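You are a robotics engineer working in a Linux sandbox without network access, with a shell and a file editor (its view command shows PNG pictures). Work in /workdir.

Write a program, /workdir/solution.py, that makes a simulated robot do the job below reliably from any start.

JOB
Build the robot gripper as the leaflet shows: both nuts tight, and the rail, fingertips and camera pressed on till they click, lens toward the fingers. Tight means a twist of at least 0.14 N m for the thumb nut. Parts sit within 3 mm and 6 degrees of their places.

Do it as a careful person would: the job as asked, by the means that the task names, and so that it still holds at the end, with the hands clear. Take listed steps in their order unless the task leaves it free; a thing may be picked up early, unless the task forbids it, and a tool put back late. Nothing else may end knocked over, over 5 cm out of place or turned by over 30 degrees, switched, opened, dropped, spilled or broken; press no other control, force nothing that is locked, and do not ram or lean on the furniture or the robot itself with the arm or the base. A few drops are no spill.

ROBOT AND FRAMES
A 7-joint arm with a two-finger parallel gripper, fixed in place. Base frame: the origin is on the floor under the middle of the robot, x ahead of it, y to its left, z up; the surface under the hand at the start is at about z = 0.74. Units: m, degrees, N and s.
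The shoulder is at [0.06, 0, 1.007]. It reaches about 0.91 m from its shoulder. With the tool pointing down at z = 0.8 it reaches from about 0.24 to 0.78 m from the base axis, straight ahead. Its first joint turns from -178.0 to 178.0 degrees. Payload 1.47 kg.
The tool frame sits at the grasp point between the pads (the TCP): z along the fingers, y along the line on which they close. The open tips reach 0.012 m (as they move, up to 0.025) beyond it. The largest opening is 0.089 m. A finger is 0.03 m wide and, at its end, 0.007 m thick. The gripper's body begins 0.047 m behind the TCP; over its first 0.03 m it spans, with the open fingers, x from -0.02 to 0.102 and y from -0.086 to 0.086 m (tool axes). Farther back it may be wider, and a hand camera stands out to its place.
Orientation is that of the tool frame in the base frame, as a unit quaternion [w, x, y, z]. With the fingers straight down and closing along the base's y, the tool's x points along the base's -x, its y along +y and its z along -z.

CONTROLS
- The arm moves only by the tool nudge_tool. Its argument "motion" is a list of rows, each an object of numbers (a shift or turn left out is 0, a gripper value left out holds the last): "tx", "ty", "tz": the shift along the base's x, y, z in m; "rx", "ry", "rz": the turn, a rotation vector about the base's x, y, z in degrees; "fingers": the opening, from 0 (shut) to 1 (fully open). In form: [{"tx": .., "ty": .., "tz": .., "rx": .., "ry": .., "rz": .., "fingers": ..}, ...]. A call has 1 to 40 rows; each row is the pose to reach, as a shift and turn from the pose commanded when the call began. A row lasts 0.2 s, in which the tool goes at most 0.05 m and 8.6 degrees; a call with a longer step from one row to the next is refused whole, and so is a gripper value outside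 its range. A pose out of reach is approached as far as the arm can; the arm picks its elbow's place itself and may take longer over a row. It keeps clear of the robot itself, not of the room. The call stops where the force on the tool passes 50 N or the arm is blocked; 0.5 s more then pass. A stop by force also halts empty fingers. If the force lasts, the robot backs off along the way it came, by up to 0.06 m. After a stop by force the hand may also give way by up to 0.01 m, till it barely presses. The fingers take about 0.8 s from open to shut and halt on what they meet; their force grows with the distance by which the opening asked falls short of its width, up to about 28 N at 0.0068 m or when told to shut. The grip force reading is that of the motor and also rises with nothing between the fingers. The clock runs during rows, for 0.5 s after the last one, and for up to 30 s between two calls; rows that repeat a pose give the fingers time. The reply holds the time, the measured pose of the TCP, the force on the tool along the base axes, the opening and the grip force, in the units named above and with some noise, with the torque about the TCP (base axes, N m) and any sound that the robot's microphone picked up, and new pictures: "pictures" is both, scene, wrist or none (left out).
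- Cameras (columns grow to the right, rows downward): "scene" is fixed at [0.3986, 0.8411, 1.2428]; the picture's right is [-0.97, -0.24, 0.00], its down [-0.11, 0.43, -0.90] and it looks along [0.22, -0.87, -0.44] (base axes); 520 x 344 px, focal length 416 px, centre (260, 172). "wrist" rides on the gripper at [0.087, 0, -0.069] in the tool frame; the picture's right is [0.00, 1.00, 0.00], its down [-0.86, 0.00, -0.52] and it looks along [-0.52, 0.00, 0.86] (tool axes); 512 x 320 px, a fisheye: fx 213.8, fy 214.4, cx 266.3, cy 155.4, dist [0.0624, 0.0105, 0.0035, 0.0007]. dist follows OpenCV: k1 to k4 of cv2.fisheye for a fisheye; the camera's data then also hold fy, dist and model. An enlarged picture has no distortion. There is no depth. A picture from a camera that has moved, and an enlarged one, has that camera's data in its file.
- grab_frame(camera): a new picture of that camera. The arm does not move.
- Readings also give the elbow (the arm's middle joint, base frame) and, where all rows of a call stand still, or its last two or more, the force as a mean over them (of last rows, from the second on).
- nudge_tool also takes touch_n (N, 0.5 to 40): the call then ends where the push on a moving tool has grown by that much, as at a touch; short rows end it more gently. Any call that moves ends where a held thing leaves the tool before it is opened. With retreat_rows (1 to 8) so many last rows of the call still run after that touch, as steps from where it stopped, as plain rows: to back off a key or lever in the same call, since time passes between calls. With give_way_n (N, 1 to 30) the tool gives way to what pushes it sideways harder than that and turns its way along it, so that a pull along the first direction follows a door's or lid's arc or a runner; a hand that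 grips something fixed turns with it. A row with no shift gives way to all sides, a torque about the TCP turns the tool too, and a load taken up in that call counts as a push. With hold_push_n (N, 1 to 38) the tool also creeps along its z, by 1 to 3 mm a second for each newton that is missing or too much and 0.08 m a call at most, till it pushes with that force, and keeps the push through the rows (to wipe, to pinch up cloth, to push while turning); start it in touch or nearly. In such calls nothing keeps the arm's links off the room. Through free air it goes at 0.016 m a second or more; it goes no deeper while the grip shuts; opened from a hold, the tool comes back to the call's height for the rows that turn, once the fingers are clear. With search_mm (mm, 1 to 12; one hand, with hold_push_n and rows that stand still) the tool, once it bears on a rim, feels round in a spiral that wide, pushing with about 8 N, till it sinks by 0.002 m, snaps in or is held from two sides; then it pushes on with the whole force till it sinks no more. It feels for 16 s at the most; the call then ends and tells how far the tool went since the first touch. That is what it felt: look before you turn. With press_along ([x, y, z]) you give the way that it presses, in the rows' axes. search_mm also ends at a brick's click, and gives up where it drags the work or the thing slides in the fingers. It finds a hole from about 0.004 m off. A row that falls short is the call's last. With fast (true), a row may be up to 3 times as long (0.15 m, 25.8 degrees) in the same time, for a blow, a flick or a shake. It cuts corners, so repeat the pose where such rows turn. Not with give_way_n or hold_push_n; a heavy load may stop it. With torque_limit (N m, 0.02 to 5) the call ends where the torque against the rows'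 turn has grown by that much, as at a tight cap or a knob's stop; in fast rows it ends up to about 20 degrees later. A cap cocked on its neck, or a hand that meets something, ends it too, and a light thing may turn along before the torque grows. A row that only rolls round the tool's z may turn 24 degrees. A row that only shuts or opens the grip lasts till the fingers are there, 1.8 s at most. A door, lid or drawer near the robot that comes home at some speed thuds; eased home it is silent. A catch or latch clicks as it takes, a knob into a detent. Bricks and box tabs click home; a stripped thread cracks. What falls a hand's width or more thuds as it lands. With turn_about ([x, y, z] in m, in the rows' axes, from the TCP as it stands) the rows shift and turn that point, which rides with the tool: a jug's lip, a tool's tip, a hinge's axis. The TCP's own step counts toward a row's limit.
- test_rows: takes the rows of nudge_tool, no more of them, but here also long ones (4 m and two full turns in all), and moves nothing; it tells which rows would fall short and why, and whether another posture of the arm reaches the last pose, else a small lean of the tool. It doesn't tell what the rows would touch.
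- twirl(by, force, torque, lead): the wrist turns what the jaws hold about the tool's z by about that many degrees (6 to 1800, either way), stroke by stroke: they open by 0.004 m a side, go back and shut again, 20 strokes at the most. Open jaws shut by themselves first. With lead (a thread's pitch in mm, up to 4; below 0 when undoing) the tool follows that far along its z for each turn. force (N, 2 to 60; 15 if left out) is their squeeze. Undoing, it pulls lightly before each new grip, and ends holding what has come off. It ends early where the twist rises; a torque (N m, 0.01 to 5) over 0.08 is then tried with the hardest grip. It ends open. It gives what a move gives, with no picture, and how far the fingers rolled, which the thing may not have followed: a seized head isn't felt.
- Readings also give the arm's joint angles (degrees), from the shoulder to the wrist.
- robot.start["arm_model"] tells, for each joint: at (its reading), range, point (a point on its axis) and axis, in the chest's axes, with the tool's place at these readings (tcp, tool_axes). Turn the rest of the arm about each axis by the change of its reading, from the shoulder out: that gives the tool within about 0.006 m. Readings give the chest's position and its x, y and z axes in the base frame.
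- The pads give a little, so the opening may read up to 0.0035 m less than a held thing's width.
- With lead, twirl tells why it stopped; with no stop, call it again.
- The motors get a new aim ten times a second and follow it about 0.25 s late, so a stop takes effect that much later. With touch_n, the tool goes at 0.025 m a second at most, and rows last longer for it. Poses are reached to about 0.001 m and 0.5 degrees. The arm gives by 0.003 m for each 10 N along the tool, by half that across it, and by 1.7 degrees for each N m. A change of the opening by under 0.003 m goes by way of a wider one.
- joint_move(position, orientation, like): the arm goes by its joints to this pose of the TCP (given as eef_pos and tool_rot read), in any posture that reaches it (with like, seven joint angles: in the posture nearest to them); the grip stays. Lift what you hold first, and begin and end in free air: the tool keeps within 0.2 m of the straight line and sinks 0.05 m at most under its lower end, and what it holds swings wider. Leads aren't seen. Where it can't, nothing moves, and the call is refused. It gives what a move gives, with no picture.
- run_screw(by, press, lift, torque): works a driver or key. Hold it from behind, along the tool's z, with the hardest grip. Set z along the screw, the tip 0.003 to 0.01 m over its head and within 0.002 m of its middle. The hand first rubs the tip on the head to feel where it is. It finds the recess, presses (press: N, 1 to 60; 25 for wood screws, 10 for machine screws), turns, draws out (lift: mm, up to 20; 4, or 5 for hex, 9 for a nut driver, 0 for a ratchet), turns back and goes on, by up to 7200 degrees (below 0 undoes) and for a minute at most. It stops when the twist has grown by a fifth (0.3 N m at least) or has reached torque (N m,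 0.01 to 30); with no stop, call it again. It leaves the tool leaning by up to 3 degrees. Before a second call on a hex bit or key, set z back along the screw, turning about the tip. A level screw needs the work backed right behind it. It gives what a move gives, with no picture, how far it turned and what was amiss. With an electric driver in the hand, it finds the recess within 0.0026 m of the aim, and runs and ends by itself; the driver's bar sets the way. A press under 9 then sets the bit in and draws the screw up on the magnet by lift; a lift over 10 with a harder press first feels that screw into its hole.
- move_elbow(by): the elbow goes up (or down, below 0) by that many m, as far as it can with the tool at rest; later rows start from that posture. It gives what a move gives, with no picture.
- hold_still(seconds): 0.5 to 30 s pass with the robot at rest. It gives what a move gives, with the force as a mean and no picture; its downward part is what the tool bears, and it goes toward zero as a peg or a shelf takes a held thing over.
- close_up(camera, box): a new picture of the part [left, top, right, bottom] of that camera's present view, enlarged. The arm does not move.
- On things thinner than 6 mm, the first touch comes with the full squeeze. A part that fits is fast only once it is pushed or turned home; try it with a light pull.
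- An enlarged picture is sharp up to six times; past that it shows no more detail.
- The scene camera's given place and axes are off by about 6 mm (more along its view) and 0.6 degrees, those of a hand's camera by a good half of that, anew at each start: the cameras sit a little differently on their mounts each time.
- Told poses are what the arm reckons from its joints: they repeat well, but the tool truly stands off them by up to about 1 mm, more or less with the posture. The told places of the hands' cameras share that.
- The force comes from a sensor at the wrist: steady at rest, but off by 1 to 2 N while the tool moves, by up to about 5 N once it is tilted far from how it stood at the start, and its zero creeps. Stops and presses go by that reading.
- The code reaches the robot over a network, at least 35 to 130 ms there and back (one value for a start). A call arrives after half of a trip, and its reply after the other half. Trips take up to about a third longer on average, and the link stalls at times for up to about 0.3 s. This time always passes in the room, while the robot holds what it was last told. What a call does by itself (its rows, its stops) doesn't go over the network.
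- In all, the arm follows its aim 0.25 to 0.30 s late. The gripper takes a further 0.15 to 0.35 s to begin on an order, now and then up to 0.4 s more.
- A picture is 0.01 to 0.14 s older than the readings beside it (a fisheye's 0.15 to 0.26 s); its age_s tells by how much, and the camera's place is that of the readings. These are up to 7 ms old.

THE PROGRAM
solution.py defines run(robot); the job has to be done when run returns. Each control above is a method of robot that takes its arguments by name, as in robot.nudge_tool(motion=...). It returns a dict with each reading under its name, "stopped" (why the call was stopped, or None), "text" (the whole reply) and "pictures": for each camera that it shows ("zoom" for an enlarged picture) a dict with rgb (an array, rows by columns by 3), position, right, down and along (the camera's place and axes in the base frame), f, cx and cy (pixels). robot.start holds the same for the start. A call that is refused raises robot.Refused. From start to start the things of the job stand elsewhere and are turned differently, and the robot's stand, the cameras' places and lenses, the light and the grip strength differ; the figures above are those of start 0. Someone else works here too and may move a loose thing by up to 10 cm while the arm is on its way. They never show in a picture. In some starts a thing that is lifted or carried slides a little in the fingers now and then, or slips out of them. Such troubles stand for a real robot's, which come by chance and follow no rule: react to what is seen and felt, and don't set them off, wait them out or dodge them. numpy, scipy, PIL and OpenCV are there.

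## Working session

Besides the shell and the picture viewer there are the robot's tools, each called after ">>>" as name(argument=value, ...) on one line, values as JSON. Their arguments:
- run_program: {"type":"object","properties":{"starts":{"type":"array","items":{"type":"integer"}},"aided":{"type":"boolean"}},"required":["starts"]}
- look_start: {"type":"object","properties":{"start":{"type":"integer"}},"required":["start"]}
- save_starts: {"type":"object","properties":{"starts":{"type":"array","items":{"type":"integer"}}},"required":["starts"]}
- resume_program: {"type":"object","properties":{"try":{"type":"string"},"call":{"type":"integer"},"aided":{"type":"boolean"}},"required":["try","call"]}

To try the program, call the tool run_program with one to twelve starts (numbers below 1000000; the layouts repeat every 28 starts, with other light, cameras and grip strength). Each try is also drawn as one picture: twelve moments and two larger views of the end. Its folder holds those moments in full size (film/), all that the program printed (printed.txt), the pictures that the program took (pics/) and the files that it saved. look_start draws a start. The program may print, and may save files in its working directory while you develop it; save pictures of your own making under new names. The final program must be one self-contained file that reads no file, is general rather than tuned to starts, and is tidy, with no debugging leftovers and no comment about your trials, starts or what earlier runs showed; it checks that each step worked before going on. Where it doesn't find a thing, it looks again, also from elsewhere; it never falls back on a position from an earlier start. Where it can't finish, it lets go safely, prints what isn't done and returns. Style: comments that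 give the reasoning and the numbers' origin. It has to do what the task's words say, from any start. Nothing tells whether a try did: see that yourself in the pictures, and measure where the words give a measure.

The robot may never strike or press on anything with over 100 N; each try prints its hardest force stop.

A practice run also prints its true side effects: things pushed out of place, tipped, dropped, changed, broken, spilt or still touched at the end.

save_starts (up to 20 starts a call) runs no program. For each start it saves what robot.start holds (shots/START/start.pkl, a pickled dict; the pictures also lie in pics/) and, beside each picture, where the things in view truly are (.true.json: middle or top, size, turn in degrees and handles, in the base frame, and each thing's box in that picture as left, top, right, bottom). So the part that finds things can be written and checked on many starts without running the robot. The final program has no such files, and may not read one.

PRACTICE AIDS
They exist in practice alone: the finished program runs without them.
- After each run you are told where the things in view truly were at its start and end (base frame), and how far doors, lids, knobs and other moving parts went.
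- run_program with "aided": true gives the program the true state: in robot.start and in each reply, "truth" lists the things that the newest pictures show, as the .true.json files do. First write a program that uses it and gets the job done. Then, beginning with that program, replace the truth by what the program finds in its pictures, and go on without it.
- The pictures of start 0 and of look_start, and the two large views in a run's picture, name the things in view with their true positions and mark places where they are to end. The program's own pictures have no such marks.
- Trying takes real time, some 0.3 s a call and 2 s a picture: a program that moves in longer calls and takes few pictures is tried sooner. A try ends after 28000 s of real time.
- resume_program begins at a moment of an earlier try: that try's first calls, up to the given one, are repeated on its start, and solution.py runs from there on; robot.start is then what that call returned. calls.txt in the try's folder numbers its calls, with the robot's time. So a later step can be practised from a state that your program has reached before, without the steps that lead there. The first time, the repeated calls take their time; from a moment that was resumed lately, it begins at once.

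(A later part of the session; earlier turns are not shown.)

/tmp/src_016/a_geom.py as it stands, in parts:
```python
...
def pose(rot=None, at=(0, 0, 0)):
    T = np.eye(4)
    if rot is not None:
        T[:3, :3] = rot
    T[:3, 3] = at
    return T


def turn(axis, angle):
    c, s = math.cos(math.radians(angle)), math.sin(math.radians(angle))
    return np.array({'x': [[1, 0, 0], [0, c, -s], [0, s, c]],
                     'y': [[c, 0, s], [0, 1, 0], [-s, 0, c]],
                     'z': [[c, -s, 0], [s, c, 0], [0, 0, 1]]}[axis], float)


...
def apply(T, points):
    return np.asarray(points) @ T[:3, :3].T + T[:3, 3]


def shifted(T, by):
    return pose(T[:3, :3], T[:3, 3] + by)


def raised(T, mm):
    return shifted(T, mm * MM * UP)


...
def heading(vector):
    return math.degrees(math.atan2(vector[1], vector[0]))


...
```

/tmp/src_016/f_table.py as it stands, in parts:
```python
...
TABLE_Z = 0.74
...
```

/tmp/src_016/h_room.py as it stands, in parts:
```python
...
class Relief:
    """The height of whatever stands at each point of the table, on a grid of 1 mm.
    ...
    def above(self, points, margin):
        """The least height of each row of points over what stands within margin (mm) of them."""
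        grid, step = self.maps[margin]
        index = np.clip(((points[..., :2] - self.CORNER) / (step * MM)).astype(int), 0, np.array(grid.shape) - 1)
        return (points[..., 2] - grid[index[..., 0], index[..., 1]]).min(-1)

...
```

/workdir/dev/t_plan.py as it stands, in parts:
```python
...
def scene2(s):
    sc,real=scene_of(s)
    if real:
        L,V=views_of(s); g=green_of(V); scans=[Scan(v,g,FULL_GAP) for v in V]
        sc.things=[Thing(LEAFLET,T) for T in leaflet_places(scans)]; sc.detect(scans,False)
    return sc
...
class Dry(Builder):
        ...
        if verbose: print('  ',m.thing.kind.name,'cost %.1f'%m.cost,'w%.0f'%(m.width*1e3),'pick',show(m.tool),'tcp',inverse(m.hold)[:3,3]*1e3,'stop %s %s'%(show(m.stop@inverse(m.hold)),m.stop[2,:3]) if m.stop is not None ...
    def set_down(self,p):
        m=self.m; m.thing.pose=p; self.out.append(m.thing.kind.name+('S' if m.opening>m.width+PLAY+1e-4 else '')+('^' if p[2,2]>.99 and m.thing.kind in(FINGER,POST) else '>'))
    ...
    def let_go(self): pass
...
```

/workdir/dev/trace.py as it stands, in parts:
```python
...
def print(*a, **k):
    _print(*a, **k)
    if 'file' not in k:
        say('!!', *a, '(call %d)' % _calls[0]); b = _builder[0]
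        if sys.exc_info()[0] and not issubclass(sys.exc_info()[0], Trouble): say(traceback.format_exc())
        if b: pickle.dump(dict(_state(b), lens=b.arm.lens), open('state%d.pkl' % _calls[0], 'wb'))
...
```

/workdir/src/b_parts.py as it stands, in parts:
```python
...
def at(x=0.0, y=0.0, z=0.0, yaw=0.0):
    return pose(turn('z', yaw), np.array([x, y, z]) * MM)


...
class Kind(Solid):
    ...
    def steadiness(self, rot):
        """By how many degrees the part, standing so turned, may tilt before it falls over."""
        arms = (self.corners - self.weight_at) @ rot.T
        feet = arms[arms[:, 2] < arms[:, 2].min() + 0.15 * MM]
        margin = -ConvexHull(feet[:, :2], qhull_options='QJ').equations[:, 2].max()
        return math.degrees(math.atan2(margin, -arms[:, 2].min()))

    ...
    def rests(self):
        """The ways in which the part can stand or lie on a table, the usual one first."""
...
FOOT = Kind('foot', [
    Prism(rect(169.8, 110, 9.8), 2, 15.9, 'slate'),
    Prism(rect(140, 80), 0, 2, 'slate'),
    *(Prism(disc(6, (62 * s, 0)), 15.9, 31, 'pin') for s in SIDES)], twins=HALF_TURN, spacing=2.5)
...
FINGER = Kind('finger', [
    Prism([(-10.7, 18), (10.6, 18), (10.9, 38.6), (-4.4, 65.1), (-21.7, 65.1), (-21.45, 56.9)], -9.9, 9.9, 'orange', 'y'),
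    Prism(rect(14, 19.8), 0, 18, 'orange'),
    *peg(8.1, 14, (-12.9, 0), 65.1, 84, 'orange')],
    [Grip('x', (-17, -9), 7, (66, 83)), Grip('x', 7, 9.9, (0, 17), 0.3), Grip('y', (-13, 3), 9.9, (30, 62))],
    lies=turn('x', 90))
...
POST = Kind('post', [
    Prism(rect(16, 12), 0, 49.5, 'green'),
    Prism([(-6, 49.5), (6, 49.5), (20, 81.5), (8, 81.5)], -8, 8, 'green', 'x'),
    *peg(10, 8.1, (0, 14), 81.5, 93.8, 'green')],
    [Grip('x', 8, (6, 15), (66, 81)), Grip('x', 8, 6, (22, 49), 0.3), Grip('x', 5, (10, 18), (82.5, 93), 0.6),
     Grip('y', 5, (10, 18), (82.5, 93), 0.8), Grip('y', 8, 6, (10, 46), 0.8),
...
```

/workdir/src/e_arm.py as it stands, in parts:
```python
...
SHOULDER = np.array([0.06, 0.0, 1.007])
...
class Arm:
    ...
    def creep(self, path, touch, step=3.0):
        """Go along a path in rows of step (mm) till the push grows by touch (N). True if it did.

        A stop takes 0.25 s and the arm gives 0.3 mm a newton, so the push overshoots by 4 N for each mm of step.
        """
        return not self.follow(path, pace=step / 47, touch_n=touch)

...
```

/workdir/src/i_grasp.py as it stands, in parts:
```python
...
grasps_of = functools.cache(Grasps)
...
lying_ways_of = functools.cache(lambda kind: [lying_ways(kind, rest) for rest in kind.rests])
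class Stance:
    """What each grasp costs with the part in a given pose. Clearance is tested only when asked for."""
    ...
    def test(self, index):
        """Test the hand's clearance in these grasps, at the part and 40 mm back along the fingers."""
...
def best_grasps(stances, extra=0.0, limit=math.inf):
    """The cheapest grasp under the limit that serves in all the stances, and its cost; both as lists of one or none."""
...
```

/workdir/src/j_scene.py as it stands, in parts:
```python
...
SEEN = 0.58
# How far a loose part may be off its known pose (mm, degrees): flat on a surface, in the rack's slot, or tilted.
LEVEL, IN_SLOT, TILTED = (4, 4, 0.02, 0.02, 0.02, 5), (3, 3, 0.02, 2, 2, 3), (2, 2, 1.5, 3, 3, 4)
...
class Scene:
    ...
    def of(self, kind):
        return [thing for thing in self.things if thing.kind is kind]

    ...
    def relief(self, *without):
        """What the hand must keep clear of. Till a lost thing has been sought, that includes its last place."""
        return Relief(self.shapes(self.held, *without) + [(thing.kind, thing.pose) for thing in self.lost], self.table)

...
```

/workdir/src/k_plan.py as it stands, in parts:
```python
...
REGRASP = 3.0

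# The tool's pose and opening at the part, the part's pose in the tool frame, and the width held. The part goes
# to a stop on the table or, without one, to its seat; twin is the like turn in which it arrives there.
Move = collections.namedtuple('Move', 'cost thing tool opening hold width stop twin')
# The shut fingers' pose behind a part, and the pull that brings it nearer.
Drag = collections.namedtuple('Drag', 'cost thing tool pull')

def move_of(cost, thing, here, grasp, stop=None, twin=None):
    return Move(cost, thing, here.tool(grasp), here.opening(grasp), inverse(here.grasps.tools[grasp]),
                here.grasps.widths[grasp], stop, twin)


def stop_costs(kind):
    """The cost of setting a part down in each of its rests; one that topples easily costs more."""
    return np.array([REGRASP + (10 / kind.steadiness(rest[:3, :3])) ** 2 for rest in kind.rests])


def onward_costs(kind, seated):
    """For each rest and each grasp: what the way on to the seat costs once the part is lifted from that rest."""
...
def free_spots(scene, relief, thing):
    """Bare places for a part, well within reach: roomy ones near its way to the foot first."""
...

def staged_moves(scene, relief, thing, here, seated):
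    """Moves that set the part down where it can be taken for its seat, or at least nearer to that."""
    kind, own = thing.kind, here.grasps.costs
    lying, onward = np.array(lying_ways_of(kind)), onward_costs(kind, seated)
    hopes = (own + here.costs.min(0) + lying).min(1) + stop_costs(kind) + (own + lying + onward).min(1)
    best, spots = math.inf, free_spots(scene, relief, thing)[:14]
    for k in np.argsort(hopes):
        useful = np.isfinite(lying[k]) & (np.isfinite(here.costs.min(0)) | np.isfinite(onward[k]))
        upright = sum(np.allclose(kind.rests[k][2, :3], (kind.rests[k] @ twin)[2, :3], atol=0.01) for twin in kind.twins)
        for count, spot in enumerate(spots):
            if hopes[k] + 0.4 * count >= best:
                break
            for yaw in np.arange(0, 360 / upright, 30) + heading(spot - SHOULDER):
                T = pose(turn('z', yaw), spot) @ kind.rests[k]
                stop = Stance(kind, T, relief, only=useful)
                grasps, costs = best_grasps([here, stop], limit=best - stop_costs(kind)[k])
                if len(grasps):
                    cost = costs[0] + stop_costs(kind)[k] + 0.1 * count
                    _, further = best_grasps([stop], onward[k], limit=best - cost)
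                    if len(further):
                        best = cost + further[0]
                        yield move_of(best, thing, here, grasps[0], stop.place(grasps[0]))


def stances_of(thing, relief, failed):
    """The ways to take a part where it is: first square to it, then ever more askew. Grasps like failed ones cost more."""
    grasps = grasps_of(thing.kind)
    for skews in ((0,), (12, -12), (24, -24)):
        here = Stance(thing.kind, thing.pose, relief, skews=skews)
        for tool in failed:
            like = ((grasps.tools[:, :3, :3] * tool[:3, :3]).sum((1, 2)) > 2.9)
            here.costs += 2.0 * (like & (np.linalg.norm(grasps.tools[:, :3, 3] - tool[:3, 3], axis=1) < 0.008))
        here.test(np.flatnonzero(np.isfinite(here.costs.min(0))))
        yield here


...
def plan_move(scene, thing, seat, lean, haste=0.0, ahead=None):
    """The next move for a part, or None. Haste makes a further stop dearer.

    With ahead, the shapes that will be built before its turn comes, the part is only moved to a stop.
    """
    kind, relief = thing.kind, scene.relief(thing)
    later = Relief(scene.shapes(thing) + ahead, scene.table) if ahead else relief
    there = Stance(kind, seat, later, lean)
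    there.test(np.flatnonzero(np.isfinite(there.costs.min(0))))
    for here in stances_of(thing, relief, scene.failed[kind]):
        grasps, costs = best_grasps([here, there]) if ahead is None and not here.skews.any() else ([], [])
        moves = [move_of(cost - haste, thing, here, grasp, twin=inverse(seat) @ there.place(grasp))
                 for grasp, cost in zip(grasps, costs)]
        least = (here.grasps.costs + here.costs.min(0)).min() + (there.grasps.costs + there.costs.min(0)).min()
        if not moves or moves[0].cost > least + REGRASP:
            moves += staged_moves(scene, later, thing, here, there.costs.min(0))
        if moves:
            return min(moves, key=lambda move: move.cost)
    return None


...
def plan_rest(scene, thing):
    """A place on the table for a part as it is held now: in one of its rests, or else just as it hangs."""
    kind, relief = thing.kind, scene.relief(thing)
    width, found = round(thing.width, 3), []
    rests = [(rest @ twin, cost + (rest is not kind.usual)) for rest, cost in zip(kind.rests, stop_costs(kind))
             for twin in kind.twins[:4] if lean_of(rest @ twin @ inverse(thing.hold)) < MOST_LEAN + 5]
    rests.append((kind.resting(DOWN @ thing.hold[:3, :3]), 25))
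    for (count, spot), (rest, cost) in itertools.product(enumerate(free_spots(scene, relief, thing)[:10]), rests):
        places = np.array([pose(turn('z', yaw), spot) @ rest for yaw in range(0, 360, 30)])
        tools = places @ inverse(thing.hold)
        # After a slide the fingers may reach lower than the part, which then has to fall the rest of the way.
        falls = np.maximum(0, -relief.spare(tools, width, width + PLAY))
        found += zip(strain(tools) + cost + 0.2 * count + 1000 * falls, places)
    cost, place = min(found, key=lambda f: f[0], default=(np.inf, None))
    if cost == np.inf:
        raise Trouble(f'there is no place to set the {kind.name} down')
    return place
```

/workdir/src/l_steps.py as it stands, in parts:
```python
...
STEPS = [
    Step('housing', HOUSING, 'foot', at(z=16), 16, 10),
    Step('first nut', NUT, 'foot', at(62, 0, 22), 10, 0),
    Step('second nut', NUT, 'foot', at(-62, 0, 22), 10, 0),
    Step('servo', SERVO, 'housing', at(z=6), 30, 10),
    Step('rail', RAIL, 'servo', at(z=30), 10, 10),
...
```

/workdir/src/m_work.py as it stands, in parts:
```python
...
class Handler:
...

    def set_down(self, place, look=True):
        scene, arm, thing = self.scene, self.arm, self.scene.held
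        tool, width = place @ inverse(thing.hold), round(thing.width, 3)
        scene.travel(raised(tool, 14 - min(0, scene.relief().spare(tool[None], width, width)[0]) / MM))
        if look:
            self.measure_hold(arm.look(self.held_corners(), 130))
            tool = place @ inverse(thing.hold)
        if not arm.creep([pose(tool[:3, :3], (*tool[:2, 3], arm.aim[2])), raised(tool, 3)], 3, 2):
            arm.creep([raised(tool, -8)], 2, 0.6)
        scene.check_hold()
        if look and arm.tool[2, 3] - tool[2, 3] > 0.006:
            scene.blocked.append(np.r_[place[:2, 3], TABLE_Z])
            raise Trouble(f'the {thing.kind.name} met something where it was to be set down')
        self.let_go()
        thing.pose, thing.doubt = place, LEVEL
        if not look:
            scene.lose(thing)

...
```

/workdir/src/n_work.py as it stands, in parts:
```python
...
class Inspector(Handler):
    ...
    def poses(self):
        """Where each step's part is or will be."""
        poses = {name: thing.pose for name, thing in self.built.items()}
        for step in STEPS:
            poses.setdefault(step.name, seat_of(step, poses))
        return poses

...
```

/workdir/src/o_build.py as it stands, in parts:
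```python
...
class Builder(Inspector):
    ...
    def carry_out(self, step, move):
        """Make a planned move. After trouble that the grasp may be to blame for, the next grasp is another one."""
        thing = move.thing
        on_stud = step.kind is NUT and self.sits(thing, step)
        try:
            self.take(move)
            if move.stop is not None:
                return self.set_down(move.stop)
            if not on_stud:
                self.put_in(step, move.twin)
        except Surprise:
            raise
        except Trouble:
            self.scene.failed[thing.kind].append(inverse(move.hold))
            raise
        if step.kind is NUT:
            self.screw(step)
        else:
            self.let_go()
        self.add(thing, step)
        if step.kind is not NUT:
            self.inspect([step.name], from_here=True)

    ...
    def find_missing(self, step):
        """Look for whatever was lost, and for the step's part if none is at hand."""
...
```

```bash
cd /workdir/dev && cat > t_post.py <<'E'
from t_plan import *
for s in map(int,sys.argv[1:]):
    sc=scene2(s); b=Dry(sc); b.find_missing(None); P=b.poses()
    post=sc.of(POST)[0]
    shapes=[(t.kind,t.pose) for t in sc.things if not t.kind.grips]+[(st.kind,P[st.name]) for st in STEPS[:14]]
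    rel=Relief(shapes,sc.table); G=grasps_of(POST)
    out=[]
    for T in (post.pose,P['post']):
        h=Stance(POST,T,rel,56); h.test(np.flatnonzero(np.isfinite(h.costs.min(0)))); ok=np.isfinite(h.costs.min(0))
        ax=G.tools[ok][:,:3,2]; xg=np.abs(G.tools[ok][:,0,1])>.9
        L=np.degrees(np.arctan2(ax[:,1],-ax[:,2]))[xg]; Ly=np.degrees(np.arctan2(ax[:,0],-ax[:,2]))[~xg]
        out.append('x:%s y:%s'%((round(L.min()),round(L.max())) if len(L) else None,(round(Ly.min()),round(Ly.max())) if len(Ly) else None))
    r=lambda p:np.linalg.norm((p-SHOULDER)[:2]); f=sc.of(FOOT)[0]
    print(s,'post r%.3f dir%4.0f'%(r(post.middle),(heading(post.pose[:3,1])-heading(post.middle-SHOULDER)+180)%360-180),out[0],'| foot r%.2f dir%4.0f'%(r(f.middle),(heading(f.pose[:3,1])-heading(f.middle-SHOULDER)+180)%360-180),out[1],flush=True)
E
(python t_post.py $(seq 0 13) > /tmp/p1.txt 2>&1 & python t_post.py $(seq 14 27) > /tmp/p2.txt 2>&1; wait; cat /tmp/p1.txt /tmp/p2.txt)
```

```text
0 post r0.714 dir  16 x:(0, 55) y:(15, 45) | foot r0.59 dir  88 x:(-55, 20) y:(-15, 20)
1 post r0.685 dir   4 x:(-5, 55) y:(-30, 55) | foot r0.45 dir  63 x:(-50, 15) y:(-20, 20)
2 post r0.687 dir  10 x:(-5, 55) y:(-10, 55) | foot r0.55 dir -13 x:(-20, 20) y:(-20, 20)
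3 post r0.711 dir  10 x:(0, 55) y:(20, 50) | foot r0.45 dir  69 x:(-55, 15) y:(-20, 20)
4 post r0.778 dir  14 x:(10, 55) y:None | foot r0.61 dir  -5 x:(-5, 15) y:(-20, 20)
5 post r0.683 dir  12 x:(-5, 55) y:(-10, 55) | foot r0.35 dir  29 x:(-55, 15) y:(-20, 20)
6 post r0.796 dir  10 x:(15, 55) y:None | foot r0.48 dir  48 x:(-50, 15) y:(-20, 20)
7 post r0.724 dir  20 x:(0, 55) y:(15, 55) | foot r0.53 dir  11 x:(-25, 15) y:(-20, 20)
8 post r0.695 dir  15 x:(-5, 55) y:(0, 55) | foot r0.53 dir -11 x:(-25, 20) y:(-20, 20)
9 post r0.733 dir  16 x:(5, 55) y:(30, 55) | foot r0.43 dir  18 x:(-45, 20) y:(-20, 20)
10 post r0.712 dir  17 x:(0, 55) y:(10, 55) | foot r0.58 dir -17 x:(-15, 15) y:(-20, 20)
11 post r0.749 dir  23 x:(5, 55) y:(25, 55) | foot r0.47 dir  69 x:(-55, 15) y:(-20, 20)
12 post r0.730 dir  21 x:(0, 55) y:(20, 45) | foot r0.60 dir  86 x:(-55, 20) y:(-15, 20)
13 post r0.714 dir  23 x:(0, 55) y:(10, 55) | foot r0.52 dir  -8 x:(-25, 15) y:(-20, 20)
14 post r0.709 dir  15 x:(0, 55) y:(10, 55) | foot r0.46 dir  86 x:(-55, 20) y:(-20, 20)
15 post r0.811 dir  24 x:(20, 55) y:None | foot r0.42 dir -90 x:(-55, 15) y:(-20, 20)
16 post r0.776 dir  26 x:(10, 55) y:(30, 55) | foot r0.58 dir  11 x:(-15, 20) y:(-20, 20)
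17 post r0.723 dir  18 x:(0, 55) y:(15, 55) | foot r0.53 dir -12 x:(-25, 15) y:(-20, 20)
18 post r0.795 dir  23 x:(15, 55) y:None | foot r0.42 dir  61 x:(-55, 15) y:(-15, 20)
19 post r0.701 dir  13 x:(-5, 55) y:(5, 55) | foot r0.45 dir  87 x:(-55, 15) y:(-20, 20)
20 post r0.840 dir  35 x:(35, 55) y:None | foot r0.47 dir  -5 x:(-35, 15) y:(-20, 20)
21 post r0.763 dir  27 x:(10, 55) y:(30, 55) | foot r0.52 dir  10 x:(-25, 20) y:(-20, 20)
22 post r0.713 dir  31 x:(0, 55) y:(5, 55) | foot r0.52 dir  -1 x:(-25, 20) y:(-20, 20)
23 post r0.710 dir  17 x:(0, 55) y:(10, 55) | foot r0.52 dir  -6 x:(-25, 20) y:(-20, 20)
24 post r0.673 dir  22 x:(-10, 55) y:(-10, 52) | foot r0.60 dir -31 x:(-10, 20) y:(-20, 15)
25 post r0.748 dir  20 x:(5, 55) y:(30, 55) | foot r0.36 dir   5 x:(-55, 15) y:(-20, 20)
26 post r0.862 dir  31 x:(40, 55) y:None | foot r0.62 dir  23 x:(-10, 15) y:(-10, 20)
27 post r0.655 dir  27 x:(-10, 55) y:(-15, 55) | foot r0.41 dir  43 x:(-55, 20) y:(-20, 20)
```

```bash
cd /workdir && python - <<'E'
def sub(f,a,b,n=1):
    s=open('/workdir/'+f).read(); assert s.count(a)>=1,(f,a); assert n!=1 or s.count(a)==1,(f,a,s.count(a)); open('/workdir/'+f,'w').write(s.replace(a,b))
K='src/k_plan.py'
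sub(K,'''# The tool's pose and opening at the part, the part's pose in the tool frame, and the width held. The part goes
# to a stop on the table or, without one, to its seat; twin is the like turn in which it arrives there.
Move = collections.namedtuple('Move', 'cost thing tool opening hold width stop twin')
''','''# The post and the finger barely stand, so they are stood against the foot's side. These are their poses before a
# wall that runs along x, with the side to which they would fall turned to it.
BRACED = {POST: at(y=-6), FINGER: at(y=-7, yaw=-90)}

# The tool's pose and opening at the part, the part's pose in the tool frame, and the width held. The part goes to a
# stop on the table, where brace may point to a wall; or else to its seat, where it arrives in the like turn twin.
Move = collections.namedtuple('Move', 'cost thing tool opening hold width stop brace twin')
''')
sub(K,"stop=None, twin=None):","stop=None, brace=None, twin=None):")
sub(K,"here.grasps.widths[grasp], stop, twin)","here.grasps.widths[grasp], stop, brace, twin)")
sub(K,'''    return np.array([REGRASP + (10 / kind.steadiness(rest[:3, :3])) ** 2 for rest in kind.rests])
''','''    return np.array([REGRASP + (1 if is_braced(kind, rest) else (10 / kind.steadiness(rest[:3, :3])) ** 2)
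                     for rest in kind.rests])
''')
sub(K,'''def stop_costs(kind):''','''def is_braced(kind, rest):
    return kind in BRACED and rest[2, 2] > 0.999


def stop_costs(kind):''')
s=open('/workdir/'+K).read(); i=s.index('def staged_moves'); j=s.index('def stances_of')
s=s[:i]+'''def stops(kind, rest, spots, foot, relief):
    """Ways to set a part down in a rest, the cheapest first: a further cost, the pose, and the way to its brace."""
    if is_braced(kind, rest) and foot:
        for (yaw, half), x in itertools.product(((0, 55), (90, 84.9), (-90, 84.9), (180, 55)), (0, 20, -20, 40, -40)):
            wall = foot.pose @ at(yaw=yaw) @ at(x, -half)
            T, brace = wall @ BRACED[kind], wall[:3, 1]
            # The part's lower end must have room to come in from the front.
            points = apply(T, kind.points)
            if relief.above(points - 0.012 * brace * (points[:, 2:] < TABLE_Z + 0.018), 8) > -0.001:
                yield 0, T, brace
    upright = sum(np.allclose(rest[2, :3], (rest @ twin)[2, :3], atol=0.01) for twin in kind.twins)
    for count, spot in enumerate(spots):
        for yaw in np.arange(0, 360 / upright, 30) + heading(spot - SHOULDER):
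            yield 0.25 * count + 30 * is_braced(kind, rest), pose(turn('z', yaw), spot) @ rest, None


def staged_moves(scene, relief, thing, here, seated, foot):
    """Moves that set the part down where it can be taken for its seat, or at least nearer to that."""
    kind, own = thing.kind, here.grasps.costs
    lying, onward = np.array(lying_ways_of(kind)), onward_costs(kind, seated)
    hopes = (own + here.costs.min(0) + lying).min(1) + stop_costs(kind) + (own + lying + onward).min(1)
    best, spots = math.inf, free_spots(scene, relief, thing)[:14]
    for k in np.argsort(hopes):
        useful = np.isfinite(lying[k]) & (np.isfinite(here.costs.min(0)) | np.isfinite(onward[k]))
        for extra, T, brace in stops(kind, kind.rests[k], spots, foot, relief):
            if hopes[k] + 1.5 * extra >= best:
                break
            stop, cost = Stance(kind, T, relief, only=useful), stop_costs(kind)[k] + extra
            grasps, costs = best_grasps([here, stop], limit=best - cost)
            if len(grasps):
                _, further = best_grasps([stop], onward[k], limit=best - cost - costs[0])
                if len(further):
                    best = cost + costs[0] + further[0]
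                    yield move_of(best, thing, here, grasps[0], stop.place(grasps[0]), brace)


'''+s[j:]
open('/workdir/'+K,'w').write(s)
sub(K,"here, there.costs.min(0))","here, there.costs.min(0), ahead is None and scene.of(FOOT)[0])")
sub(K,"the part is only moved to a stop.","the part is only moved to a stop,\n    and one where it won't be in the way of the work.")
sub(K,"cost + (rest is not kind.usual)) for","cost + (rest is not kind.usual) + 30 * is_braced(kind, rest))\n             for")
sub(K,"for rest, cost in zip(kind.rests, stop_costs(kind))\n             for twin in kind.twins[:4] if lean_of","for rest, cost in zip(kind.rests, stop_costs(kind)) for twin in kind.twins[:4]\n             if lean_of")
M='src/m_work.py'
sub(M,'''    def set_down(self, place, look=True):
        scene, arm, thing = self.scene, self.arm, self.scene.held
''','''    def set_down(self, place, brace=None, look=True):
        """Put the held part on the table. One that is to be braced comes down 5 mm short and is slid to its wall."""
        scene, arm, thing = self.scene, self.arm, self.scene.held
        short = np.zeros(3) if brace is None else 0.005 * brace
        place = shifted(place, -short)
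''')
sub(M,'''        self.let_go()
        thing.pose, thing.doubt = place, LEVEL
''','''        if brace is not None:
            arm.creep([raised(arm.tool, 1), raised(shifted(arm.tool, 1.7 * short), 1)], 2, 0.5)
            arm.creep([raised(arm.tool, -5)], 2, 0.5)
        self.let_go()
        thing.pose, thing.doubt = shifted(place, short), LEVEL if brace is None else PROPPED
''')
sub('src/j_scene.py',"IN_SLOT","PROPPED",0)
sub('src/j_scene.py',"flat on a surface, in the rack's slot, or tilted.","flat on a surface, propped upright, or tilted.")
sub('src/o_build.py',"self.set_down(move.stop)","self.set_down(move.stop, move.brace)")
sub('dev/t_plan.py',"def set_down(self,p):","def set_down(self,p,brace=None):")
sub('dev/t_plan.py',"('^' if","('|' if brace is not None else '^' if")
E
./mk.sh && cd dev && (python t_plan.py $(seq 0 13) > /tmp/p1.txt 2>&1 & python t_plan.py $(seq 14 27) > /tmp/p2.txt 2>&1; wait; cat /tmp/p1.txt /tmp/p2.txt)
```

```text
0 23s H N N S R crankS> C S S L L F50 F45 F F10 P C
1 22s H N nut> N S R10 C S S L L F50 finger> F50 F fingertip> F P C
2 22s H N N S R10 C S S L L10 finger| F finger> F50 F F P C
3 24s H N N S R C S S L L finger> F35 finger> F50 F F P C
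4 24s H N nut> N servo> S R C S S L L finger| F finger> F50 F F post| P C
5 21s H N N S R C S S L L F35 finger> finger> finger> finger> finger> finger> finger> finger> FAIL
6 25s H N nut> N servo> S DRAG-rail(99 r0.82 L30 roll   0) R10 C S S10 L L F35 finger> F50 F F post| P C
7 23s H N N S R C S S10 L link> L finger| F F50 F F P C
8 23s H N N S rail> R C S S L L finger| F finger> F50 F F P C
9 23s H nut> N nut> N S R C S S L L F45 finger> F50 F F P10 C
10 22s H N N S R10 C S S L L finger| F F50 F fingertip> F P C
11 37s H N nut> N S R C S S L post> link> L F45 finger> F50 F F post> post> post> post> post> post> post> post> FAIL
12 22s H N N S R10 C S S L L finger> F35 finger> F50 F F P10 C
13 23s H N N S R C S S L L10 finger| F finger> F50 F fingertip> F P C
14 23s H10 N nut> N S10 R C S S L L F50 finger> F35 F F P
15 22s H N N servo> S R C S S L L F45 finger> F35 F F post| P
16 21s H N N S R C S S10 L L finger| F finger> F50 F F P20
17 21s H N N S R10 C S S L L finger| F finger> F50 F P C
18 32s H N N servo> S R C S S L L F40 F50 F F post> post> post> post> post> post> post> post> FAIL
19 16s H N N S R C S S10 L L F35 finger> F50 F F10 P
20 23s H N nut> N S DRAG-rail(159 r0.82 L30 roll  -0) R C S S L link> L finger> F35 finger> F50 F F post| P
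21 21s H N N S R C S slider> S L L finger| F F50 F F P15
22 21s H10 N N S R C S S L L finger| F F50 F F P
23 32s H N nut> N servo> S R C S S L L finger| F post> fingerS> F50 F F post> post> post> post> post> post> post> post> FAIL
24 27s H10 N N servo> S DRAG-rail(75 r0.85 L46 roll   0) rail> R C S S10 L L finger> finger> finger> finger> finger> finger> finger> finger> FAIL
25 22s H N N servo> S R C S S L link> L F35 finger| F F F P10
26 21s H N N S R C S slider> S L10 link> L finger| F finger> F50 F F10 post| P
27 22s H N N S R10 C S S L L F35 finger> F50 F F P
```

```bash
cd /workdir/dev && (V=1 python t_plan.py 23 5 > /tmp/p1.txt 2>&1 & V=1 python t_plan.py 18 24 > /tmp/p2.txt 2>&1; wait; cat /tmp/p1.txt /tmp/p2.txt | grep -E '^   (post|finger) ' | uniq | awk '{c[$1]++} {print}' | cut -c1-170 | awk 'NR%1==0' | head -50); python - <<'E'
from t_plan import *
for k in (POST,FINGER):
    for r,c,l in zip(k.rests,stop_costs(k),lying_ways_of(k)): print(k.name,np.round(r[2,:3],2),'steady %.1f cost %.1f ways %d'%(k.steadiness(r[:3,:3]),c,np.isfinite(l).sum()))
E
```

```text
   finger cost 15.6 w8 pick r0.36 L55 roll  97 tcp [-13.    19.8   92.32] stop r0.58 L35 roll  78 [0. 0. 1.]
   finger cost -0.4 w20 pick r0.58 L 0 roll  -9 tcp [-5.    0.   69.19] 
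   post cost 22.0 w16 pick r0.69 L50 roll  17 tcp [ -0.   -17.21  49.94] stop r0.52 L30 roll   0 [ 0.   -0.99  0.17]
   finger cost 25.1 w14 pick r0.76 L40 roll  66 tcp [  0.    22.38 -10.28] stop r0.36 L40 roll -68 [0. 1. 0.]
   finger cost 8.5 w8 pick r0.40 L40 roll -53 tcp [-13.    22.06  93.01] 
   post cost 14.5 w16 pick r0.55 L 0 roll   0 tcp [-0.   -9.12 76.96] stop r0.55 L 0 roll   0 [ 0.   -0.99  0.17]
   finger cost 10.3 w8 pick r0.47 L55 roll   9 tcp [-13.    19.8   92.32] 
   finger cost 18.5 w8 pick r0.60 L 0 roll -24 tcp [-13.    17.97  86.5 ] stop r0.51 L 0 roll  64 [0. 1. 0.]
   finger cost 18.6 w8 pick r0.51 L 0 roll  64 tcp [-13.    17.97  86.5 ] stop r0.51 L 0 roll  64 [0. 1. 0.]
   finger cost 10.4 w8 pick r0.74 L50 roll   1 tcp [-13.    21.94  91.31] 
   finger cost 11.3 w8 pick r0.68 L40 roll 110 tcp [-13.    22.06  93.01] 
   post cost 22.1 w16 pick r0.77 L50 roll  24 tcp [ -0.   -17.21  49.94] stop r0.53 L30 roll   0 [ 0.   -0.99  0.17]
   post cost 14.6 w16 pick r0.56 L 0 roll   0 tcp [-0.   -9.12 76.96] stop r0.56 L 0 roll   0 [ 0.   -0.99  0.17]
   finger cost 18.2 w8 pick r0.38 L 0 roll  21 tcp [-13.    17.97  86.5 ] stop r0.41 L 0 roll -34 [0. 1. 0.]
   finger cost 18.2 w8 pick r0.41 L 0 roll -34 tcp [-13.    17.97  86.5 ] stop r0.41 L 0 roll -34 [0. 1. 0.]
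post [0. 0. 1.] steady 3.4 cost 4.0 ways 9598
post [-0.   -0.99  0.17] steady 38.9 cost 3.1 ways 2282
post [0. 1. 0.] steady 31.6 cost 3.1 ways 2645
post [1. 0. 0.] steady 49.7 cost 3.0 ways 1342
post [-1.  0.  0.] steady 49.7 cost 3.0 ways 1342
finger [0. 1. 0.] steady 49.2 cost 3.0 ways 527
finger [-0.92  0.   -0.4 ] steady 21.6 cost 3.2 ways 1801
finger [0.97 0.   0.25] steady 40.3 cost 3.1 ways 2015
finger [-0. -1.  0.] steady 49.7 cost 3.0 ways 527
finger [0. 0. 1.] steady 3.4 cost 4.0 ways 5890
```

```bash
cd /workdir && ls && wc -l src/*.py
```

```text
dev
mk.sh
pics
runs
shots
solution.py
src
start0
   202 src/a_geom.py
   153 src/b_parts.py
   175 src/c_view.py
    77 src/d_hand.py
   173 src/e_arm.py
    67 src/f_table.py
   196 src/g_find.py
   121 src/h_room.py
   169 src/i_grasp.py
   234 src/j_scene.py
   182 src/k_plan.py
    60 src/l_steps.py
   120 src/m_work.py
   154 src/n_work.py
   278 src/o_build.py
  2361 total
```

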